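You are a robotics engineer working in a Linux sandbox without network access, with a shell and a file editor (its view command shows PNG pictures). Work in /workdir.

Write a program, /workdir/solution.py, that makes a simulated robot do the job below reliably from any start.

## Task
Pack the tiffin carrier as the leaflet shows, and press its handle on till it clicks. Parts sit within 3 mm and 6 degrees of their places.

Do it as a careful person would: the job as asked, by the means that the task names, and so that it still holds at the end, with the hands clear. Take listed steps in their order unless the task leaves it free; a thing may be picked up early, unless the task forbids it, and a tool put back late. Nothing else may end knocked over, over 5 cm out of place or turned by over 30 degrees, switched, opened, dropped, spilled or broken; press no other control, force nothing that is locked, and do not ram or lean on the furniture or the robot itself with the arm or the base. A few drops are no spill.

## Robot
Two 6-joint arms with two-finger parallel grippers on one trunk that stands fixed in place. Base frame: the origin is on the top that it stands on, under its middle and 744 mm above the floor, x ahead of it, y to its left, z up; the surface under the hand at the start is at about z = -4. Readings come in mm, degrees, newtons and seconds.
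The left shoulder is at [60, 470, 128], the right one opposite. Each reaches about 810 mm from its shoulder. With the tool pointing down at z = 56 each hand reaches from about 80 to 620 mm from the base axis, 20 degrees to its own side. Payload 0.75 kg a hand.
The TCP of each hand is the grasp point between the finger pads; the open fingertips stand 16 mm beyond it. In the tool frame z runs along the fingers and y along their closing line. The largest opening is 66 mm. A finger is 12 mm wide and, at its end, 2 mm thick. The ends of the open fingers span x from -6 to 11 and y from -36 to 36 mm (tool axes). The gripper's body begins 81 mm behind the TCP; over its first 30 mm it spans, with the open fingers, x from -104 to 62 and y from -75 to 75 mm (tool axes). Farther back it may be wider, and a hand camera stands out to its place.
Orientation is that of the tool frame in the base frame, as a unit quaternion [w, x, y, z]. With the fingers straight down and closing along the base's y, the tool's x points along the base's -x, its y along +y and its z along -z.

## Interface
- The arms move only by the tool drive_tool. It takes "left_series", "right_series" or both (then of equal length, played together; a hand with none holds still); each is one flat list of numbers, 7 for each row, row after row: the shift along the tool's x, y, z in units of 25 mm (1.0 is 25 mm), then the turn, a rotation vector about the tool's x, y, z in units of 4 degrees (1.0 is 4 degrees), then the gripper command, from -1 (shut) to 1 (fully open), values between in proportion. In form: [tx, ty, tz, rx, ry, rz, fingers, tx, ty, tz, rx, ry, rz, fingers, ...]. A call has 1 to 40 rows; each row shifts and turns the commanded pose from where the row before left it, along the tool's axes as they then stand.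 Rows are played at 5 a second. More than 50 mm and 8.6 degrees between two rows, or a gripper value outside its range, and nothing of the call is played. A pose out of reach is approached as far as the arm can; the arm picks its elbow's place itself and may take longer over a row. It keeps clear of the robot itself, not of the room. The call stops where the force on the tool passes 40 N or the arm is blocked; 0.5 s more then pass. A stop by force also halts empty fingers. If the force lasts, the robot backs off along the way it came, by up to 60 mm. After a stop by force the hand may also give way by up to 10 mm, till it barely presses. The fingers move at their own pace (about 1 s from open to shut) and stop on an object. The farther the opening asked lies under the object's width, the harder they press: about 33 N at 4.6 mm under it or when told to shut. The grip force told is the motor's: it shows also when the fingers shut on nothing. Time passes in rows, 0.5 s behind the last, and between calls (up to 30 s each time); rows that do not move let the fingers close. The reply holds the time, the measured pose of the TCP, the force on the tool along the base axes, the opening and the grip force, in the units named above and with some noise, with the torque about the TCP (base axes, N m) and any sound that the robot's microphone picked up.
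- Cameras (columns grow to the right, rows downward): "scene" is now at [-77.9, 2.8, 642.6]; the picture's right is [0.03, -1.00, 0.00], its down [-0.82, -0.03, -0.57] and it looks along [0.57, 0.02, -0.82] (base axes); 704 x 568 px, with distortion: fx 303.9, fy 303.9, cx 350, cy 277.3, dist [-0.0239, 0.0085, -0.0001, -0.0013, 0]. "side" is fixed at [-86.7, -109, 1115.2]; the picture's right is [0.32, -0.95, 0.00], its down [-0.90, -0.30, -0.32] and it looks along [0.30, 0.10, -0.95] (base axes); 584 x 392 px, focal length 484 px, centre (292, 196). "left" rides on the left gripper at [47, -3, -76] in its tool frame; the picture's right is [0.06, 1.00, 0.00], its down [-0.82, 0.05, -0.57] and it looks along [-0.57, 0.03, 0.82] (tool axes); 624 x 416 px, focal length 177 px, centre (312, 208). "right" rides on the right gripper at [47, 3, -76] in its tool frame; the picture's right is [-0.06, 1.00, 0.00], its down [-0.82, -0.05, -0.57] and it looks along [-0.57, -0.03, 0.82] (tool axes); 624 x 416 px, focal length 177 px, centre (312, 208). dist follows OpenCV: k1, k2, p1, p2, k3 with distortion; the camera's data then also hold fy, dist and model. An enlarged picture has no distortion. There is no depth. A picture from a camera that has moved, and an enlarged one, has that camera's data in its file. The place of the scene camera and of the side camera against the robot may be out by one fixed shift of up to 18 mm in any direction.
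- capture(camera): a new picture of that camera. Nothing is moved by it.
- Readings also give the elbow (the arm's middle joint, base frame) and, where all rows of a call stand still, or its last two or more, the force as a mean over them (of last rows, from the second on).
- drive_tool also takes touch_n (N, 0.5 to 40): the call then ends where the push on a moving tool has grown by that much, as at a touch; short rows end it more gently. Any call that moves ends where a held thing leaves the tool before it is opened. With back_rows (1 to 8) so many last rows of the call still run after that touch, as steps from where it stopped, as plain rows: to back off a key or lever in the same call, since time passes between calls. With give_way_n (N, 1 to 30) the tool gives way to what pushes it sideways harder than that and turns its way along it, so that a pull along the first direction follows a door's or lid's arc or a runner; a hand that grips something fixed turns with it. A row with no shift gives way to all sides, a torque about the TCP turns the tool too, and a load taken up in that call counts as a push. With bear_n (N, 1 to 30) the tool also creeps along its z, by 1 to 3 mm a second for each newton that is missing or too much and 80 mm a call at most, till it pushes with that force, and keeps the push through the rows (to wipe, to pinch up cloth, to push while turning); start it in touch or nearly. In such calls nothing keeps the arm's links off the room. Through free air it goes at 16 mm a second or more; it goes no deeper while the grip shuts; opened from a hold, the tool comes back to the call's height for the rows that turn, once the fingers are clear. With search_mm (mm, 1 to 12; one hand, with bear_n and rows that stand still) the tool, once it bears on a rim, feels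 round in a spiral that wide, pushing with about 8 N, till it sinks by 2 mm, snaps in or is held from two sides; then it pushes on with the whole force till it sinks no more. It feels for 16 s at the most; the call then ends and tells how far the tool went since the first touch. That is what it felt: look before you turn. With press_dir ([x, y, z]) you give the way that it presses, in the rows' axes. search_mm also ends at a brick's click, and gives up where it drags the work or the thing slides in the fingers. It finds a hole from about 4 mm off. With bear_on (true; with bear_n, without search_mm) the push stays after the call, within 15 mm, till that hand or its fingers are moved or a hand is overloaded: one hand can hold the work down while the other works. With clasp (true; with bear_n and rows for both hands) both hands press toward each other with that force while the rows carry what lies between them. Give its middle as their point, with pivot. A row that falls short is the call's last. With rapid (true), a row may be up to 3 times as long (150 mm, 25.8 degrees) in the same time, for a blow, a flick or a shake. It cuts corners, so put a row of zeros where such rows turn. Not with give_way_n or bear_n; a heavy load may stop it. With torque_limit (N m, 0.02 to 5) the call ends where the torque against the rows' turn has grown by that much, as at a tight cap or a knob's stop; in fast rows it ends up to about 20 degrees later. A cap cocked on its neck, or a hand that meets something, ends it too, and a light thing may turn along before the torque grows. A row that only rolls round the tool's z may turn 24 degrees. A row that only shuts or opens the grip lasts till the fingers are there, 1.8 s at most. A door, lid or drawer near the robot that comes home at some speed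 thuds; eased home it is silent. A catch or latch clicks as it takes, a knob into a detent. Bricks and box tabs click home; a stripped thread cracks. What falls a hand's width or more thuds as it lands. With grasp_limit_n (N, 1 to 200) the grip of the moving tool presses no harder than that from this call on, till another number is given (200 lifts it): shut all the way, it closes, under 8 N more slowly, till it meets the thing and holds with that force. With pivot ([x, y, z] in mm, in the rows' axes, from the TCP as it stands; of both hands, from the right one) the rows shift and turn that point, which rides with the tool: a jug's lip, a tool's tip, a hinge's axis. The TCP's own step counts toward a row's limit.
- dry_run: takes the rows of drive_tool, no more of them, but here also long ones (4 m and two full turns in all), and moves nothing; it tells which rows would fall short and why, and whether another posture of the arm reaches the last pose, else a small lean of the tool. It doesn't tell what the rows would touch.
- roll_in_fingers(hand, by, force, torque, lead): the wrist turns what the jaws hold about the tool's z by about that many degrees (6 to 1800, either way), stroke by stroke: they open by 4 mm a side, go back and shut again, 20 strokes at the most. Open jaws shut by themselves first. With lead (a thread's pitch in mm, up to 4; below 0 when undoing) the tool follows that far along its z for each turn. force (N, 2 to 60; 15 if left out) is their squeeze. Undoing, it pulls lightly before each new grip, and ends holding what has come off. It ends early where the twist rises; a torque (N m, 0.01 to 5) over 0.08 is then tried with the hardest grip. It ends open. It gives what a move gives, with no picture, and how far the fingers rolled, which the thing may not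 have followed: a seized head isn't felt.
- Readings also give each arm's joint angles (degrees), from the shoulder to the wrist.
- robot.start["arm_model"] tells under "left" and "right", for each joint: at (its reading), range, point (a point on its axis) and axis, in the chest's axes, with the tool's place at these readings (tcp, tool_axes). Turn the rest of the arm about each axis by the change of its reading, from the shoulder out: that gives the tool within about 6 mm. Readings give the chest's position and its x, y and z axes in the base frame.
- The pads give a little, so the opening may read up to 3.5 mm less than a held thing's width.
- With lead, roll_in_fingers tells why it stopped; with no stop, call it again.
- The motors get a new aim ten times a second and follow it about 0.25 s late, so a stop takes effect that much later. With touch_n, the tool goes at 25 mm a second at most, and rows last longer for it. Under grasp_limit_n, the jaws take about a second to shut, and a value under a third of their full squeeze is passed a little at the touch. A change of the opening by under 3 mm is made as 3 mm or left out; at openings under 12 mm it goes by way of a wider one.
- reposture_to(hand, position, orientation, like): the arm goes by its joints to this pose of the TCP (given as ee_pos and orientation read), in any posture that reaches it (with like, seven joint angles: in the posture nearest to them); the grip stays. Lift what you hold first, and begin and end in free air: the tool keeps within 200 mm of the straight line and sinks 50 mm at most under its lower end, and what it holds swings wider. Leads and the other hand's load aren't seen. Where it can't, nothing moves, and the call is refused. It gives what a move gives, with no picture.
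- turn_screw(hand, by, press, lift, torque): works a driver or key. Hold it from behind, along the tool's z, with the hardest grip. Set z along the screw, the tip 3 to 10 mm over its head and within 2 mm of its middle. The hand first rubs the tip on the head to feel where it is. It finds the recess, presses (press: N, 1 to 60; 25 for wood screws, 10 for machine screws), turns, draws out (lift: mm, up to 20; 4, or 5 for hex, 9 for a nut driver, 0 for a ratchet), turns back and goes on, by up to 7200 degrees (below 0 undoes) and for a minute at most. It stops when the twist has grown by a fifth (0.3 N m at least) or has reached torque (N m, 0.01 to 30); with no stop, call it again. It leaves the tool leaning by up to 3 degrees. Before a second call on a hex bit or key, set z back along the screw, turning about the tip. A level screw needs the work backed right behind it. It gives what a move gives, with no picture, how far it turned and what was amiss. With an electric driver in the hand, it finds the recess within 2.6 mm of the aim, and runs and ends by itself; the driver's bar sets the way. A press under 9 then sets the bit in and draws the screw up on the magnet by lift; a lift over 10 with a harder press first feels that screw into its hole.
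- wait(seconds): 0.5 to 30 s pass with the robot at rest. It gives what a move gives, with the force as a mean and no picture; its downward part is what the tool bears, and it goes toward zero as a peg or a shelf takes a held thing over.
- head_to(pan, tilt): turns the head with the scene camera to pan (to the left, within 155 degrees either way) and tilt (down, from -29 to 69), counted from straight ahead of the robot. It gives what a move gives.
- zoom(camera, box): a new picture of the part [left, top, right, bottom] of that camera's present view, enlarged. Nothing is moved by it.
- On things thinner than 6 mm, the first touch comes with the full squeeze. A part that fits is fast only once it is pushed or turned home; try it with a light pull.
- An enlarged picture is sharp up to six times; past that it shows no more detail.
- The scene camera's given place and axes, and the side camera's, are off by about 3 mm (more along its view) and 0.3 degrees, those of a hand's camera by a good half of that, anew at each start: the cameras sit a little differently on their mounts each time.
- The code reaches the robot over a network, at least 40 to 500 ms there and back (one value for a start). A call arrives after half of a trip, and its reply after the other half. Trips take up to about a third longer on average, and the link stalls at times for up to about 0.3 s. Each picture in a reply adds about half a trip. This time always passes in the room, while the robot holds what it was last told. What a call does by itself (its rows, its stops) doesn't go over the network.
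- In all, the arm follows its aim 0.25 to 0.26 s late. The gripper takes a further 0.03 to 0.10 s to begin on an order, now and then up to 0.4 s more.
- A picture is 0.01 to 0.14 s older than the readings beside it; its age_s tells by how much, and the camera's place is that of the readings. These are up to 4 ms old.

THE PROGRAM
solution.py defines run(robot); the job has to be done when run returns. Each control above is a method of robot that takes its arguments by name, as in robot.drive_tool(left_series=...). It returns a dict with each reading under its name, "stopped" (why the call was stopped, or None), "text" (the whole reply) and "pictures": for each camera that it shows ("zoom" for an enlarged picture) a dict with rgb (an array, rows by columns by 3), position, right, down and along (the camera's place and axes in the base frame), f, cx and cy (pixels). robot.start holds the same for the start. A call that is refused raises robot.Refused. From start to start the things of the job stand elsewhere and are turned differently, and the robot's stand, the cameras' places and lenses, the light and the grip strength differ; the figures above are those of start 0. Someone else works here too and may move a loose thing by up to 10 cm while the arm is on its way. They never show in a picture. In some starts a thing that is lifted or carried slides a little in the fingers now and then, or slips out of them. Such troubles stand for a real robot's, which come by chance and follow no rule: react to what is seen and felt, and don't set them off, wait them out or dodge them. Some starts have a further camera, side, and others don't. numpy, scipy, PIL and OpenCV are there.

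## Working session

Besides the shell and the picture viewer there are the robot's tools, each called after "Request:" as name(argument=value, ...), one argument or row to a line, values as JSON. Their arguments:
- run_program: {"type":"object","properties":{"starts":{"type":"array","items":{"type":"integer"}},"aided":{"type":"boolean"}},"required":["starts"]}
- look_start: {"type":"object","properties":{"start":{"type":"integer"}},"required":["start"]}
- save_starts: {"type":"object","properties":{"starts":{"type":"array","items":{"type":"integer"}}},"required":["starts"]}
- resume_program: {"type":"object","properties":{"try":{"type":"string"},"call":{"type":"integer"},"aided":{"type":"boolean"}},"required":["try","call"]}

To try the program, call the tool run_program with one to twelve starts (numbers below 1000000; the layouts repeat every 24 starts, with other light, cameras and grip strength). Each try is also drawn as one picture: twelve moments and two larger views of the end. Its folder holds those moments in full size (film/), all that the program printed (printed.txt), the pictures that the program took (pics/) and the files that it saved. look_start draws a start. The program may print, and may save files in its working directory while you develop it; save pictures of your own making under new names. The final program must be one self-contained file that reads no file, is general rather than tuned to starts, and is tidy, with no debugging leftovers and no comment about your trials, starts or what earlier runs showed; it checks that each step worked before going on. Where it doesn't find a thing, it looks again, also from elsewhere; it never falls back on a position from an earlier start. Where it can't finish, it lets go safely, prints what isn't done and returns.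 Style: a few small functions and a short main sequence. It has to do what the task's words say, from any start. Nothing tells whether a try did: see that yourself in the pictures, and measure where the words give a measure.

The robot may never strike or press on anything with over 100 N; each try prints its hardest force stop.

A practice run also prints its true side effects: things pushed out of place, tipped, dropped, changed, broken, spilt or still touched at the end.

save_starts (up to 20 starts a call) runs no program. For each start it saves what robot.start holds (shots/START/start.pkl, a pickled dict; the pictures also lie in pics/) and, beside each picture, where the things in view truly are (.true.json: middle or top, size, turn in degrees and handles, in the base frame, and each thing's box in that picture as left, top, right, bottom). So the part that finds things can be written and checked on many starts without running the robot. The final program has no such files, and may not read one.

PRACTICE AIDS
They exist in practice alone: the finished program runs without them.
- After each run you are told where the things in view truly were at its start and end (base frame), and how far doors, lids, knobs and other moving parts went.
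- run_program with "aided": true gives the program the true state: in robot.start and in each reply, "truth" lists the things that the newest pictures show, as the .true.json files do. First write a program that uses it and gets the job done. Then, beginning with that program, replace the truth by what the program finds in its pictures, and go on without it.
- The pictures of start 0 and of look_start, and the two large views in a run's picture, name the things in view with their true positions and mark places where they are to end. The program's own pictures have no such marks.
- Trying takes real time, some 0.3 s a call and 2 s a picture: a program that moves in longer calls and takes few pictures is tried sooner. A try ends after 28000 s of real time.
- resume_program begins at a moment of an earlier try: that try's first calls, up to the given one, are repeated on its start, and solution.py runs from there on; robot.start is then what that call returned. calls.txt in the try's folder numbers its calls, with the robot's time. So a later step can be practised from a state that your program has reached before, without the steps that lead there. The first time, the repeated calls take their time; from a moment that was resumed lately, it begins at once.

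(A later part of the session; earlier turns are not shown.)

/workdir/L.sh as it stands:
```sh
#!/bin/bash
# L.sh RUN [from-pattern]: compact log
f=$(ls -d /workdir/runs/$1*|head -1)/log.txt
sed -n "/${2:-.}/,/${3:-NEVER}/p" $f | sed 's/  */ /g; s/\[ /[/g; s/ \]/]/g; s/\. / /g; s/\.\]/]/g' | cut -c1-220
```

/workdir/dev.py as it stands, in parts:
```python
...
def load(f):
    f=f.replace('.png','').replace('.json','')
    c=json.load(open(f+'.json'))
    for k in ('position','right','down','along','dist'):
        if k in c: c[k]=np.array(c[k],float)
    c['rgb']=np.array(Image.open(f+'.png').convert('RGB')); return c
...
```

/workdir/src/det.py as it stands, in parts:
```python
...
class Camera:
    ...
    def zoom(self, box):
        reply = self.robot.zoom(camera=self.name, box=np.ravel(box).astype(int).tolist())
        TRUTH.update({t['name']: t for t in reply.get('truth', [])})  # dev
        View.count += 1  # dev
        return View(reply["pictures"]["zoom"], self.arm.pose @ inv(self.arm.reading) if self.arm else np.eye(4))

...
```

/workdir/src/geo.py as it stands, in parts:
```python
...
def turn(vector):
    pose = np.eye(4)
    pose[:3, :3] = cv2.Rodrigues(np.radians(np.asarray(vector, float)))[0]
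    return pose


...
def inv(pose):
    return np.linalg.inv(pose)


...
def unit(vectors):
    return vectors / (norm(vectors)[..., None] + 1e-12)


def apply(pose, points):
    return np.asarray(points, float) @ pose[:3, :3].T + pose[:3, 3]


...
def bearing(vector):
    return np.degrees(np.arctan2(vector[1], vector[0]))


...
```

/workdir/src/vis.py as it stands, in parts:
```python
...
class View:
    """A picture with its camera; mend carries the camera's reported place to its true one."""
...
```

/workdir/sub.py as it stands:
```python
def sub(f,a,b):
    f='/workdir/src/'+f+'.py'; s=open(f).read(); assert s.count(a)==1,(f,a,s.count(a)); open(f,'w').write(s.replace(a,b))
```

```bash
cd /workdir; python3 - <<'E'
from sub import sub
sub('arm',"'chest', 'head'))]","'chest', 'head', 'stops so'))]")
E
sed -i '/stops so far/d' runs/015_start2/log.txt; ./L.sh 015_start2 "." "===== yellow" | grep -v "move\|mend" | cut -c1-190; ./L.sh 015_start2 "===== lid" "misfit" | head -42 | cut -c1-190
```

```text
CHECKPOINT 0
travel left [330 470 300] risk 0.15 [-50.17 -4.58 88.35 0.07 97.21 -50.16] [0 -15.46 92.62 0 102.83 0]
travel right [330 -470 300] risk 0.23 [60.55 9.7 61.29 0.31 110.36 60.42] [0 -15.46 92.62 0 102.83 0]
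#1 inspect frame sup 0.76 [(893, 0.77)] 1 | true [406 -30 127] -91.0 0 err [8.7 2.3 -2.8] -0.2
#2 inspect leaflet sup 0.75 [(821, 0.76)] 1
#3 inspect yellow pot sup 0.69 [(364, 0.7)] 0.86570835 | true [377 -430 35] 4.0 0 err [11.2 1.7 -6.2] -0.2
#4 inspect green pot sup 0.72 [(366, 0.73)] 0.96365136 | true [439 195 35] -101.0 0 err [10.2 2.5 -2.9] 0.0
#5 inspect blue pot sup 0.71 [(364, 0.72)] 0.90682286 | true [420 -250 35] -75.0 0 err [10.7 2.3 -5.2] -0.0
#6 inspect sauce cup sup 0.8 [(138, 0.87)] 0.9405787 | true [425 385 23] 7.0 0 err [11.3 4.6 -2.9] -7.0
#7 inspect pink pot sup 0.59 [(355, 0.61)] 0.92508537 | true [235 374 35] 29.0 0 err [9.7 3 -2.4] 0.6
#8 inspect lid sup 0.77 [(207, 0.8)] 0.99500227 | true [209 -298 24] 33.0 0 err [10.7 2.1 -5.1] -33.0
#9 inspect handle sup 0.82 [(301, 0.82)] 0.95768255 | true [283 205 35] -11.0 0 err [9.1 1.9 -1] -0.0
travel left [344.12 133 378.66] risk 0.11 [1.86 -15.39 93.14 -1.16 102.74 1.49] [-43.94 -2.34 71.25 -13.56 76.56 21.32]
#10 sight frame sup 0.64 [(842, 0.64)] [8.05 0.68 2.31] [0.92 -0.1 1.27] | true [406 -30 127] -91.0 0 err [4.8 3.7 -5.4] 1.4
travel left [330 470 300] risk 0.14 [-44.89 -2.15 71.36 -12.82 76.98 21.96] [-0.67 -17.41 94.82 0.23 102.59 -0.76]
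travel right [337.39 -184.14 378.66] risk 0.11 [-1.88 -15.29 93.13 1.4 102.55 -1.35] [38.45 -10.28 79.94 15.35 76.56 -24.36]
#11 sight frame sup 0.39 [(848, 0.37)] [21.28 -17.26 -6.92] [1.26 -2.11 0.45] | true [406 -30 127] -91.0 0 err [-22.9 13.6 -2.1] 0.9
TROUBLE the frame is not where it was
travel right [330 -470 300] risk 0.15 [39.26 -10.55 79.78 14.41 76.96 -23.72] [0 -15.46 92.62 0 102.83 0]
travel left [330 470 300] risk 0.17 [0.19 -26.33 96.55 -0.92 109.81 -0.44] [-0.67 -17.41 94.82 0.23 102.59 -0.76]
travel right [330 -470 300] risk 0.17 [-0.45 -24.25 94.72 0.73 109.64 -0.21] [0 -15.46 92.62 0 102.83 0]
#12 inspect frame sup 0.76 [(893, 0.77)] 1 | true [406 -30 127] -91.0 0 err [8.7 2.3 -2.8] -0.2
travel left [344.25 133.03 378.66] risk 0.1 [-1.08 -17.67 94.88 0.39 102.51 -0.71] [-45.58 -3.66 73.24 -12.44 75.5 19.76]
#13 sight frame sup 0.63 [(842, 0.63)] [0.1 0.15 -0.09] [-0.01 -0.02 -0.02] | true [406 -30 127] -91.0 0 err [8.6 2.2 -2.8] -0.3
travel left [330 470 300] risk 0.14 [-46.42 -2.98 72.69 -11.4 75.97 18.92] [-0.66 -17.47 94.86 0.12 102.62 -0.7]
travel right [337.39 -184.1 378.66] risk 0.11 [-0.19 -16.5 92.98 0.24 102.73 0.09] [38.47 -10.28 79.94 15.33 76.55 -24.32]
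#14 sight frame sup 0.62 [(839, 0.63)] [14.77 9.38 -0.63] [3.87 1.16 0.71] | true [406 -30 127] -91.0 0 err [-21.9 5.2 1.8] 2.6
travel right [330 -470 300] risk 0.14 [38.73 -9.57 80.08 11.33 76.13 -22.98] [-4.01 -16.23 93.73 0.45 102.31 -4.06]
CHECKPOINT 38
#15 inspect frame sup 0.74 [(893, 0.75)] 1 | true [406 -30 127] -91.0 0 err [8.7 2.3 -2.8] -0.2
#16 inspect yellow pot sup 0.69 [(364, 0.7)] 0.8670301 | true [377 -430 35] 4.0 0 err [11.1 1.8 -6.2] -0.3
===== yellow pot right 0.6 lean 42.0 [39.76 35.8 -1] up False
travel left [344.25 133.04 378.66] risk 0.11 [0.4 -17.6 95.23 -0.89 102.21 0.25] [-45.61 -3.64 73.18 -12.52 75.57 19.82]
#17 sight frame sup 0.64 [(842, 0.64)] [0.28 -0.14 -0.18] [0.05 0.03 0.01] | true [406 -30 127] -91.0 0 err [8.8 2.4 -2.6] -0.2
travel right [391.57 -357.53 108.59] risk 0.11 [-4.66 -15.82 93.76 1.26 102.14 -4.76] [39 -0.85 126.17 -49.52 60.52 -68.81]
#18 sight yellow pot sup 0.63 [(204, 0.67)] [1.97 2.51 -5.58] [2.02 0.91 0.06] | true [377 -430 35] 4.0 0 err [5.2 -1.2 0.1] -1.6
#19 sight yellow pot sup 0.65 [(215, 0.69)] [0.83 -0.13 -0.02] [-0.13 -0.02 -0.14] | true [377 -430 35] 4.0 0 err [10.4 2 -6.4] -0.3
 hold 3.6 30.3 117.9
 hold 3.6 31.3 122.4
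#20 sight frame sup 0.63 [(842, 0.63)] [-0.02 0.15 -0.2] [0 -0.03 0.01] | true [406 -30 127] -91.0 0 err [8.7 2.3 -2.7] -0.2
travel right [379.81 11.52 343.25] risk 0.18 [31.12 -2.68 119.07 -46.81 61.71 -81.52] [60.7 20.86 47.24 -14.08 72.72 -160.16]
 hold 3.6 30.7 130.1
 wide 0.46 0.59 [-0.09 0.13 0.04]
#21 track yellow pot sup 0.59 [(257, 0.63)] | true [396 -27 315] 94.0 1 err [9.4 1.4 -1.6] 0.2
#22 base frame sup 0.65 [(56, 0.68), (765, 0.65)] [-0.32 0.7 1.24] [0.32 0.19 0.01] | true [406 -30 127] -91.0 0 err [8.9 2.3 -1.6] -0.2
 misfit [4.37 10.13 346.96] [-0 1.04 5.42]
 inhand [42.1 28.9 -3.72] [-3.11 0.24 1.52] [0.43 0.57 5.23]
 hold 3.6 31.4 134.0
#23 track yellow pot sup 0.6 [(250, 0.63)] | true [405 -32 296] 89.0 0 err [10 1.4 -1.2] 0.0
#24 base frame sup 0.63 [(30, 0.59), (753, 0.64)] [0.01 -0.08 -0.12] [0.04 0.03 -0.02] | true [406 -30 127] -91.0 0 err [8.9 2.1 -1.7] -0.2
 misfit [-0.53 0.48 328.58] [0.09 0.61 0.25]
 inhand [43.02 29.1 -2.66] [0.02 -1.01 -0.73] [-0.37 -0.13 -0.22]
 hold 2.9 31.5 139.9
#25 track yellow pot sup 0.59 [(241, 0.64)] | true [408 -27 260] 90.0 5 err [9.5 1.8 -1.4] 0.5
#26 base frame sup 0.66 [(96, 0.67), (712, 0.66)] [0.66 0.41 0.49] [-0.51 -0.05 0.62] | true [406 -28 127] -91.0 0 err [9.5 1.7 -1.2] 0.4
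 misfit [-0.69 -0.09 291.74] [-3.15 -4.04 1.05]
 inhand [42.4 29.52 -2.47] [1.34 1.23 -0.64] [3.07 -3.57 1.33]
 hold 2.9 30.7 145.5
#27 track yellow pot sup 0.59 [(236, 0.63)] | true [407 -28 258] 89.0 0 err [9.8 2.1 -0.9] 0.5
#28 base frame sup 0.67 [(99, 0.72), (709, 0.66)] [-0.03 0.18 -0.17] [0.44 -0 0.06] | true [406 -30 127] -91.0 0 err [9.4 2.9 -1.4] 0.4
 misfit [2.57 -0.86 290.52] [-0.19 0.05 0.06]
 inhand [42.52 29.42 -2.03] [0.01 -0.04 -0.47] [0.14 -0.15 0.15]
 hold 2.9 30.8 150.7
#29 track yellow pot sup 0.6 [(236, 0.64)] | true [406 -30 261] 89.0 1 err [9.6 1.4 -1.7] 0.5
#30 base frame sup 0.66 [(98, 0.67), (713, 0.66)] [0.02 -0.03 -0.12] [0.02 0.02 0] | true [406 -30 127] -91.0 0 err [9.5 2.8 -1.5] 0.4
 misfit [-0.23 0.33 292.79] [-0.12 -0.41 0.06]
 inhand [42.93 29.02 -2.72] [-0.44 -0.45 0.68] [0.05 -0.06 -0.05]
 hold 2.9 30.7 156.9
#31 track yellow pot sup 0.62 [(215, 0.66)] | true [407 -30 216] 89.0 1 err [9.4 1.5 -1.1] 0.5
#32 base frame sup 0.66 [(120, 0.73), (655, 0.65)] [-0.01 -0.03 -0.1] [-0 0.01 0.01] | true [406 -30 127] -91.0 0 err [9.5 2.8 -1.6] 0.4
 misfit [-0.34 -0.91 248.55] [0.59 0.06 0.09]
 inhand [42.73 29.08 -1.7] [0.08 0.23 -1.09] [-0.11 0.3 0.03]
 hold 2.9 30.8 162.2
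#33 track yellow pot sup 0.62 [(195, 0.65)] | true [406 -30 162] 89.0 0 err [9.5 1.2 -2.3] 0.4
#34 base frame sup 0.59 [(194, 0.63), (562, 0.58)] [-0.02 0.18 0.42] [-0.05 0.02 0.21] | true [406 -29 127] -91.0 0 err [9.5 2.1 -1.2] 0.7
 misfit [-1.75 0.27 192.91] [-0.27 -0.32 -0.24]
 inhand [43.73 29.51 -1.01] [0.45 -0.97 -0.72] [0.06 -0.06 0.05]
 hold 2.9 31.3 165.9
#35 track yellow pot sup 0.61 [(192, 0.64)] | true [406 -28 162] 89.0 0 err [9.4 1.4 -2.3] 0.4
#36 base frame sup 0.59 [(190, 0.62), (552, 0.58)] [-0 0.03 0.07] [-0.01 -0.02 -0.01] | true [406 -29 127] -91.0 0 err [9.5 2.1 -1.1] 0.6
 misfit [0.65 0.02 192.81] [0.3 0.05 -0.24]
 inhand [43.78 29.46 -1.01] [-0.01 -0.02 0.04] [-0 -0.08 0.05]
 hold 2.9 31.0 172.4
#37 track yellow pot sup 0.51 [(167, 0.53)] | true [405 -28 101] 89.0 0 err [9.5 1.7 -1.5] 0.9
#38 base frame sup 0.62 [(225, 0.7), (572, 0.59)] [0.2 -0.44 -0.97] [-0.03 -0.08 -0.26] | true [406 -29 127] -91.0 0 err [9.5 1.7 -2.1] 0.4
 misfit [0.74 0.86 133.61] [0.28 0.03 0.49]
 inhand [43.74 29.23 -1.15] [-0.16 0.08 0.03] [0.11 0.04 0.09]
 hold 2.9 31.0 177.7
#39 track yellow pot sup 0.59 [(165, 0.63)] | true [406 -29 44] 89.0 0 err [9.4 2.9 -1.9] 0.3
#40 base frame sup 0.58 [(287, 0.6), (544, 0.59)] [-0 -0.39 -0.78] [-0.16 -0.07 0.21] | true [406 -29 127] -91.0 0 err [9.3 1.7 -2.9] 0.6
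 misfit [0.56 -0.08 77.01] [-0.09 -0.45 -0.32]
 inhand [43.83 28.79 -1.54] [-0.48 -0.11 0.26] [0.18 -0.03 -0.05]
 push right [-0.34 0.84 4.25] [0.17 -0.24 0.21] [-0.08 0.39 0.1 -0.08 -0.16 0.3] [-2.3, -2.4, 5.1] 2.9
 hold 2.9 30.9 181.0
#41 track yellow pot sup 0.63 [(167, 0.66)] | true [406 -29 30] 90.0 1 err [9.2 3.4 -1.2] -0.1
#42 base frame sup 0.62 [(250, 0.61), (506, 0.63)] [0.16 -0.6 -0.28] [-0.12 -0.03 -0.04] | true [406 -29 127] -91.0 0 err [9.4 1.4 -3.2] 0.6
 misfit [1.56 0.27 63.96] [-0.04 -0.29 0.38]
 inhand [43.77 28.74 -2.07] [0.06 0.12 0.45] [-0 0.17 0.14]
 push right [-0.52 1.68 5.19] [0.55 -0.32 0.36] [-0.16 0.9 0.07 -0.12 0.1 0.52] [-1.7, 1.3, 8.9] 2.9
 hold 2.9 30.8 183.7
#43 track yellow pot sup 0.61 [(170, 0.64)] | true [406 -28 31] 89.0 1 err [9.5 2.6 -2] 0.9
#44 base frame sup 0.61 [(247, 0.62), (504, 0.61)] [0.03 0.05 0.18] [-0.02 -0.02 0.02] | true [406 -29 127] -91.0 0 err [9.4 1.5 -3] 0.6
 misfit [1.76 0.18 64] [-0.51 -0.1 0.28]
 inhand [43.78 28.88 -1.86] [0.09 -0.02 0.25] [-0.47 -0.21 -0.06]
 push right [0.11 2.05 4.37] [0.36 -0.3 0.39] [-0.21 1.17 0.33 -0.3 0.17 1.01] [-4.4, -2.1, 13.8] 2.9
 hold 2.9 31.2 186.3
#45 track yellow pot sup 0.6 [(168, 0.63)] | true [407 -28 31] 89.0 1 err [8.6 2.9 -1.8] 0.9
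#46 base frame sup 0.61 [(241, 0.63), (497, 0.61)] [-0.02 0.17 0.1] [-0 -0.01 0.04] | true [406 -29 127] -91.0 0 err [9.4 1.7 -2.9] 0.6
 misfit [2.09 -0.01 64.07] [-0.31 0.33 0.24]
 inhand [43.74 28.57 -2.25] [-0.4 0 0.93] [-0.69 -0.02 -0.12]
#47 track yellow pot sup 0.58 [(265, 0.6)] | true [407 -28 30] 89.0 0 err [8.6 2.8 -1.3] -0.0
#48 base frame sup 0.61 [(310, 0.61), (605, 0.61)] [-0.04 0.03 0.21] [-0.03 0 -0.02] | true [406 -29 127] -91.0 0 err [9.3 1.8 -2.7] 0.6
 misfit [1.64 -0.46 63.39] [0.49 -0.44 -0.6]
travel left [330 470 300] risk 0.15 [-45.78 -3 73.13 -11.98 75.88 19.48] [-0.67 -17.54 94.86 0.09 102.7 -0.7]
travel right [330 -470 300] risk 0.16 [63.72 18.92 94.28 -29.84 37.3 -132.49] [-2.85 -15.98 91.86 0.48 103.6 -2.72]
CHECKPOINT 114
#49 inspect frame sup 0.64 [(672, 0.65)] 1 | true [406 -29 127] -91.0 0 err [9.1 1.8 -2.7] 0.7
#50 inspect green pot sup 0.73 [(366, 0.74)] 0.96561146 | true [439 195 35] -101.0 0 err [10.3 2.5 -3.1] 0.0
===== green pot left 0.56 lean 54.0 [-39.76 35.8 -1] up True
travel right [340.34 -184.91 378.83] risk 0.12 [-5.4 -15.73 92.37 2.49 103.52 -5.14] [35.67 -11.24 79.8 17.97 78.3 -27.54]
#51 sight frame sup 0.62 [(638, 0.63)] [-1.87 -2.55 2.88] [-0.78 -0.46 0.26] | true [406 -29 127] -91.0 0 err [14 0.7 -6.9] 0.4
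travel left [372.33 210.14 100.44] risk 0.14 [0.39 -17.44 95.19 -0.96 102.11 0.54] [-33.45 -4.64 140.54 -117.26 17.39 130.37]
#52 sight green pot sup 0.62 [(310, 0.64)] [1.94 2.8 -3.3] [-1.28 0.14 -0.17] | true [439 195 35] -101.0 0 err [7.6 -2.3 -0.1] -1.1
#53 sight green pot sup 0.58 [(269, 0.59)] [0.43 0.17 -0.29] [0.1 -0.02 -0.01] | true [439 195 35] -101.0 0 err [9.9 2.4 -2.7] 0.1
 hold 5.4 31.7 238.2
 hold 3.6 31.1 243.1
#54 sight frame sup 0.57 [(638, 0.58)] [-1.06 -0.91 0.01] [0.07 -0.17 -0.05] | true [406 -29 127] -91.0 0 err [9.6 2.2 -3.2] 0.7
travel left [379.08 -66.9 342.22] risk 0.08 [-36.35 -1.64 125.21 -73.38 14.91 82.95] [-66.01 25.74 46.94 21.9 58.08 -26.49]
 hold 3.6 30.6 250.7
 wide 0.6 0.6 [-0.07 -0.07 0.01]
#55 track green pot sup 0.6 [(263, 0.59)] | true [403 -29 317] -92.0 6 err [8.1 -1.2 -1.1] -0.5
#56 base frame sup 0.59 [(34, 0.74), (564, 0.59)] [-0.19 -0.11 0.76] [0.26 -0.14 -0.08] | true [406 -29 127] -91.0 0 err [8.6 1.1 -1.9] 0.6
 misfit [-0.78 5.94 349.68] [-5.87 0.16 -2.14]
 inhand [-38.6 31.4 -2.31] [-3.25 -1.89 2.44] [-0.57 -5.41 -2.35]
 hold 3.6 31.2 256.5
#57 track green pot sup 0.59 [(256, 0.6)] | true [407 -27 297] -90.0 0 err [7.7 -0.2 -1.2] -0.3
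#58 base frame sup 0.59 [(27, 0.69), (546, 0.6)] [-0 -0.24 0.66] [0.1 -0.06 -0.07] | true [406 -29 127] -91.0 0 err [8.5 0.7 -1.3] 0.5
 misfit [2.59 -0.88 329.08] [0.06 -0.27 0.15]
 inhand [-39.71 31.4 -3.7] [-0.06 1.15 1.38] [-0.23 -0.23 0.08]
 hold 3.6 30.7 261.4
#59 track green pot sup 0.58 [(254, 0.59)] | true [406 -31 298] -90.0 0 err [7.6 0.1 -1.2] -0.4
#60 base frame sup 0.58 [(17, 0.73), (544, 0.59)] [-0.07 -0.14 0.37] [0.04 -0.03 -0.04] | true [406 -29 127] -91.0 0 err [8.4 0.4 -0.9] 0.5
 misfit [-0.79 0 329.66] [0.13 -0.32 0.13]
 inhand [-39.19 31.02 -1.78] [-0.42 -0.48 -1.72] [0.28 -0.02 0.05]
 hold 3.6 31.2 266.4
#61 track green pot sup 0.58 [(244, 0.59)] | true [406 -30 258] -91.0 0 err [7.9 -0.1 -1.6] 0.4
#62 base frame sup 0.61 [(102, 0.7), (502, 0.6)] [0.07 -0.12 0.04] [-0 0 -0.19] | true [406 -29 127] -91.0 0 err [8.4 0.3 -0.9] 0.3
 misfit [0.03 -0.1 289.24] [0.18 0.3 0.12]
 inhand [-39.36 31.49 -1.57] [0.46 0.17 -0.14] [-0.03 -0.18 0.01]
 hold 3.6 31.2 272.2
#63 track green pot sup 0.58 [(220, 0.59)] | true [405 -29 221] -91.0 0 err [8.5 0.5 -1.8] 0.2
#64 base frame sup 0.59 [(140, 0.63), (469, 0.59)] [0.07 0.26 -0.7] [-0.17 0.06 0.26] | true [406 -29 127] -91.0 0 err [8.7 1 -1.6] 0.5
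 misfit [0.07 0.91 252.75] [-0.09 -0.28 -0.37]
 inhand [-39.55 31.71 -1.29] [0.15 0.24 -0.32] [0.02 0.1 0.1]
 hold 3.6 30.8 278.9
#65 track green pot sup 0.57 [(202, 0.59)] | true [405 -29 155] -90.0 1 err [9.8 1.9 -3] -0.3
#66 base frame sup 0.63 [(169, 0.67), (521, 0.63)] [0.05 0.18 -0.43] [-0.02 -0 0.06] | true [406 -29 127] -91.0 0 err [8.7 1.2 -2] 0.6
 misfit [0.85 -0.19 186.01] [0.03 -0.09 0.09]
 inhand [-40.79 32.77 -0.04] [1.11 1.21 -1.05] [0.03 -0.3 -0.07]
 hold 3.6 31.4 285.5
#67 track green pot sup 0.56 [(208, 0.57)] | true [405 -29 93] -90.0 0 err [9.4 1.7 -2.7] -0.4
#68 base frame sup 0.59 [(219, 0.54), (466, 0.62)] [0.03 -0.34 0.79] [0.04 -0.02 -0.01] | true [406 -29 127] -90.0 0 err [8.7 0.8 -1.2] -0.4
 misfit [0.52 0.21 123.48] [0.3 -0.17 -0.05]
 inhand [-40.35 32.88 -0.81] [0.07 -0.41 0.64] [0.08 0.31 0.06]
 push left [0.45 -0.62 5.83] [-0.26 -0.44 -0.44] [-0.07 0.47 0.12 0.33 0.1 -0.88] [1.4, -1.7, 4.0] 3.6
 hold 3.6 30.4 288.7
#69 track green pot sup 0.55 [(214, 0.57)] | true [407 -31 84] -91.0 1 err [8.9 2.4 -2.5] 0.2
#70 base frame sup 0.61 [(231, 0.57), (481, 0.64)] [0.23 0.26 -0.62] [-0.04 0 0.1] | true [406 -29 127] -90.0 0 err [8.9 1.1 -1.8] -0.3
 misfit [-0.99 -0.57 115.34] [-0.5 0.06 -0.54]
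 inhand [-40.54 32.91 -0.49] [0.04 0.18 -0.18] [0.16 -0.05 -0.01]
 push left [-0.12 -0.99 1.88] [-0.11 -0.25 -0.19] [-0.01 0.53 0.27 0.19 0.14 -0.98] [-0.6, -0.2, 4.8] 3.6
 hold 3.6 31.1 291.3
#71 track green pot sup 0.55 [(213, 0.56)] | true [406 -31 80] -91.0 1 err [8.6 0.8 -0.7] 0.5
#72 base frame sup 0.62 [(237, 0.59), (490, 0.65)] [0.03 -0.19 0.11] [-0.02 -0.04 -0.01] | true [406 -30 127] -90.0 0 err [8.9 2 -1.7] -0.3
 misfit [-2.51 0.71 113.05] [-0.64 -0.05 -0.19]
 inhand [-38.97 32.15 -2.35] [-0.8 -1.58 2.19] [0.14 -0.43 -0.01]
#73 track green pot sup 0.55 [(309, 0.57)] | true [407 -32 80] -91.0 0 err [8.4 1.8 -1.7] 0.5
#74 base frame sup 0.62 [(244, 0.61), (592, 0.63)] [0.05 -0.1 -0.03] [-0.01 0 0.09] | true [406 -30 127] -90.0 0 err [8.9 1.9 -1.7] -0.2
 misfit [-2.64 -0.31 112] [0.04 -0.38 -0.25]
travel left [330 470 300] risk 0.15 [-67.77 18.81 92.71 42.22 27.64 -58.77] [-0.15 -17.22 94.06 -0.38 103.23 -0.31]
travel right [330 -470 300] risk 0.16 [37.06 -11.2 79.52 16.34 78.61 -26.4] [-1.46 -15.44 91.83 -0.12 103.68 -1.66]
CHECKPOINT 174
#75 inspect frame sup 0.64 [(631, 0.65)] 1 | true [406 -30 127] -90.0 0 err [8.3 2.8 -1.7] 0.2
< truncated lines 184-333 >
...sup 0.59 [(464, 0.59)] [-8.61 -1.15 3.66] [-0.72 -0.05 -1.13] | true [406 -29 127] -90.0 0 err [13.5 1.8 -5.2] -0.5
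travel right [256.41 -326.97 88.7] risk 0.14 [-1.06 -15.1 91.91 0.08 103.67 -1.12] [10.85 -0.74 128.12 30.46 81.03 -141.51]
#136 sight lid sup 0.75 [(195, 0.78)] [-0.56 3.79 -0.52] [-0.27 0.74 0.22] | true [209 -298 24] 33.0 0 err [11.1 -0.9 -4.2] -33.0
#137 sight lid sup 0.72 [(177, 0.75)] [0.15 -0.25 -0.02] [-0.01 0.06 0.01] | true [209 -298 24] 33.0 0 err [10.8 2.3 -5.3] -33.0
 TEXT stopped in row 1 (right hand): the force on the tool passed its limit at 48 N (the readings are from after the stop); the commanded pose is now the measured one
TROUBLE the right arm was stopped: stopped in row 1 (right hand): the force on the tool passed its limit at 48 N (the readings are from after the stop); the commanded pose is now the measure
 hold 24.5 30.9 571.8
travel right [223.41 -297 122.02] risk 0.07 [17.43 2.98 137.13 37.6 68.22 -144.54] [17.25 -9.16 130.31 33.81 83.7 -133.99]
travel left [330 470 300] risk 0.14 [-47.35 -2.71 72.13 -10 76.12 15.82] [-0.41 -15.36 93.12 -0.87 102.17 0.2]
travel right [330 -470 300] risk 0.15 [9.98 0.56 127.61 30.3 82.15 -142.29] [-1.32 -16.27 92.58 -0.51 103.25 -1.43]
#138 inspect frame sup 0.57 [(594, 0.58)] 1 | true [406 -29 127] -90.0 0 err [8.3 2.1 -1.4] 1.1
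#139 inspect lid sup 0.76 [(206, 0.79)] 0.9957331 | true [205 -301 24] 34.0 0 err [10.5 2.3 -5.5] -33.8
===== lid right 0.44 lean 40.0 [2.37 -1.99 34.24] up True
travel left [337.43 131.27 380.11] risk 0.1 [0.96 -15.96 93.68 -2.02 101.77 1.36] [-45.73 -2.46 71.73 -12.02 75.58 18.52]
#140 sight frame sup 0.6 [(464, 0.61)] [-1.34 0.49 -0.16] [-0.19 -0.22 -0.25] | true [406 -29 127] -90.0 0 err [8.3 2 -1.9] 0.8
travel right [252.06 -329.51 88.56] risk 0.14 [-1.98 -16.36 92.75 -0.09 103.36 -2.23] [9.61 -1.28 129.15 30.19 81.69 -142.99]
#141 sight lid sup 0.75 [(195, 0.78)] [0.11 0.35 -0.03] [-0.01 -0.02 0.01] | true [205 -301 24] 34.0 0 err [10.4 1.9 -5.5] -33.8
#142 sight lid sup 0.74 [(177, 0.77)] [-0.23 -0.51 -0.18] [0.03 0.04 -0.02] | true [205 -301 24] 34.0 0 err [10.7 2.8 -5.3] -33.8
 hold 24.5 31.2 627.7
 hold 24.5 31.9 632.4
#143 sight frame sup 0.61 [(464, 0.61)] [0.64 -0.67 -0.26] [0.03 0.11 0.04] | true [406 -29 127] -90.0 0 err [8 2.4 -0.8] 1.2
travel right [411.53 -31.06 327.65] risk 0.12 [17.73 -10.3 131.03 33.69 84.08 -133.39] [61.69 25.92 42.19 -30.56 84.64 46.46]
 hold 24.1 31.0 641.5
 wide 0.58 0.58 [-0.01 0.02 0.01]
#144 track lid sup 0.58 [(152, 0.64)] | true [406 -28 308] -94.0 1 err [6.7 3.5 0.5] -34.6
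#145 base frame sup 0.63 [(26, 0.77), (396, 0.63)] [-0.06 0.34 0.75] [-0.11 -0.05 0.24] | true [406 -29 127] -90.0 0 err [8.2 2.7 -0.6] 1.4
 misfit [2.71 1 294.61] [-0.04 0.87 0.04]
 inhand [3.81 0.02 35.58] [-0.12 0.23 0.97] [-0.49 -0.06 -0]
 hold 24.1 31.1 647.6
#146 track lid sup 0.57 [(146, 0.62)] | true [408 -33 292] -94.0 0 err [6.4 4.1 0.7] -34.8
#147 base frame sup 0.63 [(26, 0.54), (381, 0.64)] [-0.02 0.1 0.39] [-0.08 -0.05 0.09] | true [406 -29 127] -90.0 0 err [8.1 3 -0.3] 1.5
 misfit [-2.07 -0.69 278.43] [0.22 -0.03 -0.31]
 inhand [4.05 -0.29 35.19] [0.36 -0.07 0.38] [-0.1 0.05 0]
 hold 24.1 31.1 650.1
#148 track lid sup 0.54 [(144, 0.59)] | true [407 -31 287] -93.0 0 err [6.5 3.8 0.8] -35.3
#149 base frame sup 0.63 [(31, 0.6), (375, 0.64)] [-0.06 0.22 0.51] [-0.06 -0.06 0.06] | true [406 -29 127] -90.0 0 err [7.9 3.3 0.3] 1.5
 misfit [-0.91 -0.16 273.06] [0.27 0.33 0.18]
 inhand [3.98 -0.28 35.9] [0.01 -0.1 -0.71] [-0.09 -0.1 0]
 hold 24.1 31.0 656.5
#150 track lid sup 0.6 [(119, 0.68)] | true [407 -31 236] -94.0 0 err [6.5 3.5 1.2] -34.5
#151 base frame sup 0.64 [(95, 0.72), (369, 0.63)] [-0.03 0.18 0.45] [-0.11 -0.07 0.09] | true [406 -29 127] -90.0 0 err [7.7 3.7 0.7] 1.6
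 misfit [-1.92 -0.25 221.97] [0.06 -0.4 -0.17]
 inhand [3.7 -0.78 35.65] [0.13 -0.46 0.24] [0.11 0.15 0]
 hold 24.1 30.1 661.5
#152 track lid sup 0.56 [(117, 0.65)] | true [406 -29 234] -93.0 1 err [6.5 3.7 0.2] -35.2
#153 base frame sup 0.64 [(97, 0.74), (369, 0.62)] [-0.05 0.1 0.3] [-0.03 -0.03 -0.01] | true [406 -29 127] -90.0 0 err [7.6 3.9 1] 1.6
 misfit [-0.25 0.52 218.72] [-0.01 0.59 0.19]
 inhand [3.83 -0.76 35.7] [0.13 0.09 -0.04] [-0.04 -0.12 0]
 push right [1.17 0.9 2.4] [0.33 -0.25 0.09] [0.07 -0.03 0.38 0.01 0.14 0.12] [6.5, 14.1, 6.2] 24.1
 hold 24.1 30.9 664.9
#154 track lid sup 0.51 [(110, 0.57)] | true [407 -28 219] -94.0 0 err [6.1 4.7 1.3] -34.3
#155 base frame sup 0.65 [(102, 0.76), (369, 0.63)] [-0.02 -0 0.08] [0 -0.03 -0.07] | true [406 -29 127] -90.0 0 err [7.5 3.9 1.1] 1.5
 misfit [2.04 -0.64 204.67] [-1.16 -0.14 0.16]
 inhand [3.73 1.03 35.39] [-0.89 0.93 0.33] [-0.15 -0.95 -0.01]
#156 track lid sup 0.62 [(194, 0.66)] | true [408 -29 219] -94.0 0 err [6.7 4.2 1] -34.3
#157 base frame sup 0.64 [(147, 0.73), (458, 0.61)] [0.2 -0.34 -0.94] [0.1 0.08 -0.01] | true [406 -29 127] -90.0 0 err [7.9 3.3 0.2] 1.5
 misfit [1.11 -1.34 205.37] [-0.03 -0.04 0.17]
travel left [330 470 300] risk 0.14 [-45.76 -2.02 72.03 -11.53 75.89 18.26] [-0.28 -15.1 92.69 -0.93 102.39 0.41]
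travel right [330 -470 300] risk 0.15 [66.48 16.17 65.12 -34.1 75.27 57.74] [-1.4 -16.31 92.61 -0.38 103.32 -1.45]
CHECKPOINT 378
#158 inspect frame sup 0.6 [(588, 0.61)] 1 | true [406 -29 127] -90.0 0 err [7.1 2.1 0.1] 1.7
#159 inspect handle sup 0.82 [(301, 0.81)] 0.96038526 | true [283 205 35] -11.0 0 err [9.1 1.8 -0.9] -0.0
===== handle left 0.35 lean 52.24 [-0.13 -1.58 49.58] up False
travel right [344.59 -187.19 381.65] risk 0.11 [-3.48 -16.59 93.19 1.58 103.05 -3.31] [35.4 -10.37 78.74 18.42 78.91 -29.39]
#160 sight frame sup 0.6 [(488, 0.61)] [4.45 2.1 5.07] [-0.83 0.52 -1.55] | true [406 -29 127] -90.0 0 err [7.4 0.6 -3.3] -0.0
travel left [335.08 243.53 98.18] risk 0.13 [0.13 -14.94 92.95 -1.81 101.97 0.74] [-17.8 22.43 101.2 -42.59 91.08 19.55]
#161 sight handle sup 0.79 [(277, 0.81)] [7.02 -1.76 0.25] [1.2 -0.13 1.18] | true [283 205 35] -11.0 0 err [2.1 5.3 -2.1] 0.2
#162 sight handle sup 0.78 [(262, 0.79)] [0.14 0.12 0.03] [0.01 -0 -0.02] | true [283 205 35] -11.0 0 err [8.9 1.7 -0.9] -0.0
 hold 16.9 30.7 709.9
 hold 16.9 31.1 714.4
#163 sight frame sup 0.61 [(488, 0.62)] [-0.31 -0.3 -0.27] [0.01 -0.06 0.01] | true [406 -29 127] -90.0 0 err [7.3 2.1 0.2] 1.7
travel left [409.81 -28.15 332.05] risk 0.09 [-25.47 12.21 106.7 -45.55 89.47 10.6] [-61.47 22.23 54.28 22.59 56.05 -144.89]
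 hold 16.9 30.8 723.0
 wide 0.77 0.77 [0.47 1.14 -0.66]
#164 track handle sup 0.77 [(249, 0.82)] | true [404 -27 310] 92.0 1 err [6.5 3.8 0.6] 1.7
#165 base frame sup 0.62 [(146, 0.63), (474, 0.62)] [-0.02 -0.18 -0.16] [-0.37 0.15 0.09] | true [406 -29 127] -90.0 0 err [7.5 2.7 -0] 1.8
#166 cross handle sup 0.79 [(125, 0.86)] [-0.74 -0.04 -0.54] [-0.03 -0.08 0.04] | true [404 -27 310] 92.0 1 err [6 2.2 -1] -0.1
#167 cross frame sup 0.52 [(126, 0.57)] [0.31 -1.38 -1.04] | true [406 -29 127] -90.0 0 err [7.6 1.5 -1.1] 1.3
 misfit [3.18 2.77 285.61] [0.49 -1.04 1.9]
 inhand [4.12 -1.08 48.64] [-2.12 3.61 -0.18] [-0.14 0.68 1.54]
 hold 16.9 30.9 729.7
#168 track handle sup 0.78 [(222, 0.83)] | true [406 -27 294] 90.0 0 err [7.1 3.5 0.4] 1.7
#169 base frame sup 0.63 [(124, 0.66), (452, 0.63)] [-0.03 -0.13 0.21] [-0.09 0.04 -0] | true [406 -29 127] -90.0 0 err [7.5 2.8 0.2] 1.8
#170 cross handle sup 0.8 [(126, 0.88)] [1.15 -0.3 -0.82] [-0.1 -0.24 0.16] | true [406 -27 294] 90.0 0 err [6.5 1.6 -0.9] -0.0
#171 cross frame sup 0.46 [(107, 0.5)] [-1.73 -1.4 -0.47] | true [406 -29 127] -90.0 0 err [6.5 1.7 -0.3] 1.3
 misfit [2.08 0.15 269.23] [-0 -0.23 -0.1]
 inhand [4.96 -1.47 48.38] [0.42 0.93 0.27] [0.1 -0.08 0.17]
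 hold 16.9 30.7 735.1
#172 track handle sup 0.77 [(221, 0.82)] | true [405 -30 293] 90.0 0 err [7.6 4.1 -0.1] 1.7
#173 base frame sup 0.61 [(97, 0.69), (424, 0.61)] [-0 -0.04 0.03] [0.12 -0.06 -0.06] | true [406 -29 127] -90.0 0 err [7.4 2.5 0.2] 1.7
#174 cross handle sup 0.81 [(126, 0.88)] [1.44 -1.48 -0.89] [-0.57 -1.38 0.9] | true [405 -30 293] 90.0 0 err [7 1.8 -1.3] -0.1
#175 cross frame sup 0.48 [(103, 0.53)] [-2.01 -0.72 -0.34] | true [406 -29 127] -90.0 0 err [6.3 2 -0.1] 1.3
 misfit [0.27 0.45 267.72] [-0 0.08 -0.03]
 inhand [4.99 -1.3 48.6] [-0.18 0.04 -0.23] [0.02 0.02 -0.12]
 push left [0.65 0.15 2.15] [-0.14 0.03 -0.06] [-0.13 -0.01 0.39 0.38 -0.17 -0.38] [6.7, -14.5, 6.4] 16.9
 hold 16.9 31.0 739.7
#176 track handle sup 0.73 [(197, 0.79)] | true [406 -30 270] 90.0 1 err [7.7 3.8 0.2] 2.3
#177 base frame sup 0.6 [(61, 0.57), (371, 0.62)] [0.28 0.48 -0.92] [0.31 -0.14 -0.09] | true [406 -29 127] -90.0 0 err [7.4 2.3 -0.7] 1.7
#178 cross handle sup 0.75 [(116, 0.82)] [0.15 -1.39 -1.21] [-0.56 -1.36 1.02] | true [406 -30 270] 90.0 1 err [7.2 2.1 -1.1] 0.6
#179 cross frame sup 0.53 [(100, 0.6)] [-0.49 -0.2 -0.11] | true [406 -29 127] -90.0 0 err [7.1 2.1 -0.8] 1.4
 misfit [1.07 -0.86 245.87] [0.32 -0.11 0.66]
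 inhand [4.72 -1.35 48.33] [-0.12 0.22 0.32] [0.56 0.15 0.64]
#180 track handle sup 0.77 [(273, 0.82)] | true [407 -30 269] 90.0 0 err [6.7 4.2 0.8] 2.2
#181 base frame sup 0.6 [(88, 0.54), (396, 0.63)] [-0.21 -0.29 1.11] [0.15 -0.06 -0.09] | true [406 -29 127] -90.0 0 err [7 1.6 0.4] 1.6
#182 cross handle sup 0.81 [(200, 0.84)] [-0.06 -2.17 -0.58] [-0.89 -2.13 1.61] | true [407 -30 269] 90.0 0 err [6.2 2.6 -0.3] 0.2
#183 cross frame sup 0.53 [(106, 0.6)] [-0.31 0.76 -0.56] | true [406 -29 127] -90.0 0 err [6.8 2.3 -0.2] 1.4
 misfit [2.02 -1.46 244.38] [0.34 0.67 0.68]
travel left [330 470 300] risk 0.14 [-63.82 10.08 72.27 25.44 49.94 -148.82] [-0.67 -16.42 93.8 0.19 102.67 -0.81]
travel right [330 -470 300] risk 0.13 [35.9 -9.85 78.54 17.6 79.09 -28.92] [-1.07 -17.58 94.9 -1.03 101.9 0.12]
CHECKPOINT 423
#184 inspect frame sup 0.61 [(512, 0.62)] 1 | true [406 -29 127] -90.0 0 err [6.8 2 0.4] 1.7
#185 inspect handle sup 0.79 [(315, 0.81)] 1 | true [407 -30 269] 90.0 0 err [8.7 2.1 -2.3] 0.3
===== press right 45.0
travel right [415.33 -82.67 358.32] risk 0.09 [-1.62 -16.71 95.06 -0.33 101.2 -0.92] [34.47 13.88 58.61 36.39 78.79 -52.05]
#186 sight handle sup 0.74 [(163, 0.81)] [-4.98 -0.7 -3.45] [1.28 0.56 1.47] | true [407 -30 269] 90.0 0 err [12.1 3.7 1.6] 2.3
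#187 sight handle sup 0.74 [(127, 0.84)] [0.14 0.32 -0.97] [-0.15 -0.44 -0.02] | true [407 -30 269] 90.0 0 err [8.8 1.3 -1.6] 0.2
 push right [-2.37 0.1 12.09] [1.26 -0.48 0.03] [0.01 0.69 0.67 -0.61 -0.11 -0.2] [11.2, 7.8, 11.6] 6.1
 push right [-0.59 0.81 11.37] [1.73 -0.82 -0.14] [0.11 1.43 0.89 -1.51 0.63 0.12] [-5.0, -2.5, 11.1] 6.5
 TEXT heard: snap
 push right [-1.26 0.17 10.4] [1.44 -0.76 -0.12] [0.16 2.27 0.92 -2.21 1.24 0.36] [-0.5, 1.6, 17.7] 6.8
travel right [330 -470 300] risk 0.14 [39.14 22.11 49.31 35.16 77.83 -49.57] [-1.82 -16.52 93.12 0.16 102.6 -1.81]
===== lid right 0.5 lean 40.0 [2.37 -1.99 34.24] up True
travel left [338.17 132.01 380.12] risk 0.1 [1.08 -17.23 94.76 -2.3 102.22 0.36] [-47.11 -3.37 72.11 -10.69 75.67 16.13]
#135 sight frame sup 0.59 [(464, 0.59)] [-8.61 -1.15 3.66] [-0.72 -0.05 -1.13] | true [406 -29 127] -90.0 0 err [13.5 1.8 -5.2] -0.5
 mend left [0.44 0.71 -0.66 -1.2 -0.1 1.82] [-1.43 4.93 2.96] [-0.86 0.07 -0.8]
travel right [256.41 -326.97 88.7] risk 0.14 [-1.06 -15.1 91.91 0.08 103.67 -1.12] [10.85 -0.74 128.12 30.46 81.03 -141.51]
#136 sight lid sup 0.75 [(195, 0.78)] [-0.56 3.79 -0.52] [-0.27 0.74 0.22] | true [209 -298 24] 33.0 0 err [11.1 -0.9 -4.2] -33.0
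 mend right [1.15 0.17 -0.28 -4.54 -1.48 2.65] [3.39 8.05 -4.18] [-0.6 0.42 0.01]
 move right [0.45 0.57 1.06] [0.15 0 -0.15] [-0.03 -0.1 -0.1 0.17 0.14 0.07] [1.7, -0.4, 4.5]
#137 sight lid sup 0.72 [(177, 0.75)] [0.15 -0.25 -0.02] [-0.01 0.06 0.01] | true [209 -298 24] 33.0 0 err [10.8 2.3 -5.3] -33.0
 mend right [1.23 0.15 -0.24 -4.61 -1.51 2.74] [3.92 7.84 -4.03] [-0.5 0.43 -0]
 move right [1.78 -0.61 2.62] [0.43 -0.32 0.01] [-0.41 -0.39 -0.21 -0 0.44 -0.34] [2.6, -5.7, 16.9]
 move right [1.27 0.62 2.22] [0.37 -0.31 -0.19] [-0.15 -0.4 -0.1 0.23 0.18 -0.09] [5.4, -9.0, 23.9]
 move right [1.18 1.02 2.12] [0.29 -0.25 -0.19] [-0.03 -0.34 -0.15 0.23 0.17 0.07] [5.5, -8.4, 31.0]
 TEXT stopped in row 1 (right hand): the force on the tool passed its limit at 48 N (the readings are from after the stop); the commanded pose is now the measured one
TROUBLE the right arm was stopped: stopped in row 1 (right hand): the force on the tool passed its limit at 48 N (the readings are from after the stop); the commanded pose is now the measure
 hold 24.5 30.9 571.8
travel right [223.41 -297 122.02] risk 0.07 [17.43 2.98 137.13 37.6 68.22 -144.54] [17.25 -9.16 130.31 33.81 83.7 -133.99]
 move right [-0.01 0.58 4.11] [0.23 -0.79 0.3] [0.2 -1.12 0.03 -0.13 0.24 0.11] [0.9, -0.7, 5.4]
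 move right [-0.02 1.18 2.37] [0.47 -0.31 0.18] [0.08 -0.46 -0.02 0.25 0.23 -0.26] [-3.7, -2.8, 15.0]
 move right [-0.18 -1.19 -5.46] [-0.38 0.79 0.8] [0.13 1.34 -0.17 -0.53 -0.08 -0.51] [0.0, 0.8, -6.5]
travel left [330 470 300] risk 0.14 [-47.35 -2.71 72.13 -10 76.12 15.82] [-0.41 -15.36 93.12 -0.87 102.17 0.2]
travel right [330 -470 300] risk 0.15 [9.98 0.56 127.61 30.3 82.15 -142.29] [-1.32 -16.27 92.58 -0.51 103.25 -1.43]
#138 inspect frame sup 0.57 [(594, 0.58)] 1 | true [406 -29 127] -90.0 0 err [8.3 2.1 -1.4] 1.1
#139 inspect lid sup 0.76 [(206, 0.79)] 0.9957331 | true [205 -301 24] 34.0 0 err [10.5 2.3 -5.5] -33.8
===== lid right 0.44 lean 40.0 [2.37 -1.99 34.24] up True
travel left [337.43 131.27 380.11] risk 0.1 [0.96 -15.96 93.68 -2.02 101.77 1.36] [-45.73 -2.46 71.73 -12.02 75.58 18.52]
#140 sight frame sup 0.6 [(464, 0.61)] [-1.34 0.49 -0.16] [-0.19 -0.22 -0.25] | true [406 -29 127] -90.0 0 err [8.3 2 -1.9] 0.8
 mend left [0.44 0.7 -0.7 -1.15 -0.1 1.74] [-2.9 5.27 2.48] [-0.99 -0.11 -0.99]
travel right [252.06 -329.51 88.56] risk 0.14 [-1.98 -16.36 92.75 -0.09 103.36 -2.23] [9.61 -1.28 129.15 30.19 81.69 -142.99]
#141 sight lid sup 0.75 [(195, 0.78)] [0.11 0.35 -0.03] [-0.01 -0.02 0.01] | true [205 -301 24] 34.0 0 err [10.4 1.9 -5.5] -33.8
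 mend right [1.28 0.11 -0.19 -4.66 -1.53 2.8] [4.38 8.22 -3.99] [-0.45 0.37 -0.01]
 move right [-0.41 0.48 0.95] [-0.04 -0.13 0.1] [0.18 -0.26 0.01 -0.03 0.05 0.17] [1.5, -0.6, 4.8]
#142 sight lid sup 0.74 [(177, 0.77)] [-0.23 -0.51 -0.18] [0.03 0.04 -0.02] | true [205 -301 24] 34.0 0 err [10.7 2.8 -5.3] -33.8
 mend right [1.32 0.08 -0.16 -4.71 -1.54 2.84] [4.36 7.76 -4.09] [-0.37 0.38 -0.03]
 move right [1.83 0.55 2.49] [0.58 -0.09 -0.31] [-0.39 -0.23 -0.22 0.38 0.43 -0.28] [2.8, -5.4, 16.8]
 move right [1.63 1.06 2.19] [0.59 -0.09 -0.31] [-0.28 -0.18 -0.19 0.47 0.33 -0.27] [5.9, -6.9, 26.0]
 move right [1.1 1.56 2.34] [0.18 -0.26 -0.31] [0.12 -0.44 -0.15 0.26 0.12 0.36] [10.3, -3.4, 17.2]
 hold 24.5 31.2 627.7
 move right [-3.42 -3.67 -11.54] [-1.78 1.36 0.65] [0.38 1.63 0.87 -1.23 -0.8 0.01] [1.2, -0.1, -7.4]
 move right [-0.18 -0.04 0.17] [-0 -0.17 -0.09] [0.01 -0.2 0.1 -0 -0.12 0.07] [0.1, 1.8, -6.7]
 hold 24.5 31.9 632.4
#143 sight frame sup 0.61 [(464, 0.61)] [0.64 -0.67 -0.26] [0.03 0.11 0.04] | true [406 -29 127] -90.0 0 err [8 2.4 -0.8] 1.2
```

```bash
cd /workdir
cat > off.py <<'E'
from dev import *
import vis
from det import *
def fits(run, pred=lambda r:True):
    pics=sorted(glob.glob(f'{run}/pics/*zoom.png'),key=lambda f:int(os.path.basename(f).split('_')[0])); S={}; out=[]
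    with open(f'{run}/fits.pkl','rb') as f:
        while True:
            try: r=pickle.load(f)
            except EOFError: break
            if r[0]=='shapes':
                S[r[1]]=[]
                for n,d in r[2]:
                    c=getattr(vis,n); o=c.__new__(c); o.__dict__.update(d); S[r[1]].append(o)
            else:
                r=r[1]; r['run']=run; r['shapes']=S[r['shapes']]; r['others']=[(S[k],p) for k,p in r['others']]; r['files']=[pics[v['index']] for v in r['views']]
                if pred(r): out.append(r)
    return out
def views(r):
    V=[]
    for d,f in zip(r['views'],r['files']):
        v=View.__new__(View); v.__dict__.update(d); v.rgb=cv2.GaussianBlur(np.asarray(Image.open(f).convert('RGB'),np.float32),(0,0),0.7); V.append(v)
    return V
def err(r,pose=None):
    t=r['truth']; pose=r['pose'] if pose is None else pose
    return apply(pose,[0,0,-28.5 if 'pot' in r['name'] else t['size'][2]/2])-t['centre']
E
cat > bias.py <<'E'
from off import *
for run in sorted(sum([glob.glob(f'runs/{a}*') for a in sys.argv[1:]],[])):
    F=fits(run); G={}
    for a,b in zip(F,F[1:]):
        if a['tag']=='track' and b['tag']=='base' and a['truth'] and b['truth']:
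            p=a['pose'][:3,3]; ray=unit(p-a['views'][0]['eye']); u=unit(np.cross(ray,Z)); w=np.cross(u,ray)
            c=apply(a['pose'],[0,0,-28.5 if 'pot' in a['name'] else a['truth']['size'][2]/2]); cb=[0,0,-28.5 if 'pot' in b['name'] else b['truth']['size'][2]/2]
            rel=turn(bearing(b['pose'][:2,0])*Z)[:3,:3]@(apply(inv(b['pose']),c)-cb)
            e=rel-np.subtract(a['truth']['centre'],b['truth']['centre'])
            G.setdefault(a['name'],[]).append([e@ray,e@u,e@w,a['support'],b['support']])
    print(run)
    for k,v in G.items(): v=np.array(v); print('  %-11s'%k,len(v),'depth/side/up',v.mean(0)[:3],'sd',v.std(0)[:3],'min sup',v.min(0)[3:])
print({r['name']:r['truth']['size'] for r in F if r['truth']})
E
export OMP_NUM_THREADS=1; python3 bias.py 015; du -sh runs/015_start2 runs/015_start2/fits.pkl; df -h /workdir | tail -1
```

```text
runs/015_start2
  yellow pot  14 depth/side/up [-0.69 -0.03 -0.06] sd [0.97 0.42 0.37] min sup [0.51 0.58]
  green pot   10 depth/side/up [ 0.43 -0.09 -0.06] sd [1.1  0.45 0.35] min sup [0.55 0.58]
  blue pot    8 depth/side/up [ 2.07  0.09 -0.54] sd [0.63 0.28 0.62] min sup [0.54 0.6 ]
  sauce cup   5 depth/side/up [-0.11 -0.07  0.24] sd [0.72 0.18 0.3 ] min sup [0.53 0.49]
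  pink pot    8 depth/side/up [ 0.36 -0.35 -0.14] sd [0.64 0.48 0.28] min sup [0.55 0.58]
  lid         7 depth/side/up [-1.32  0.27 -0.23] sd [0.94 0.19 0.32] min sup [0.51 0.63]
  handle      5 depth/side/up [ 1.01 -0.32  1.11] sd [1.01 0.39 0.85] min sup [0.73 0.6 ]
runs/015_start3
  yellow pot  12 depth/side/up [ 0.28  0.04 -0.53] sd [0.67 0.46 0.45] min sup [0.63 0.68]
runs/015_start8
  yellow pot  11 depth/side/up [ 0.88 -0.3   0.16] sd [0.65 0.43 0.33] min sup [0.61 0.76]
  green pot   9 depth/side/up [ 1.1  -0.19 -0.19] sd [1.05 0.25 0.39] min sup [0.54 0.64]
  blue pot    7 depth/side/up [ 1.37 -0.19 -0.15] sd [1.03 0.24 0.4 ] min sup [0.58 0.71]
  sauce cup   5 depth/side/up [ 0.66 -0.42  0.7 ] sd [0.6  0.38 0.51] min sup [0.43 0.59]
  pink pot    9 depth/side/up [ 1.64  0.08 -0.03] sd [0.71 0.27 0.33] min sup [0.6  0.64]
  lid         6 depth/side/up [-0.12 -0.35 -0.68] sd [1.54 0.24 0.74] min sup [0.53 0.72]
  handle      7 depth/side/up [0.67 0.05 1.13] sd [0.75 0.22 0.14] min sup [0.76 0.63]
{'frame': [132.0, 132.0, 261.0], 'yellow pot': [136.0, 112.0, 57.0], 'green pot': [136.0, 112.0, 57.0], 'blue pot': [136.0, 112.0, 57.0], 'sauce cup': [44.0, 44.0, 34.0], 'pink pot': [136.0, 112.0, 57.0], 'lid': [110.0, 110.0, 36.0], 'handle': [140.0, 26.0, 57.0]}
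116M	runs/015_start2
/dev/vda        252G  2.4G   79G   3% /
```

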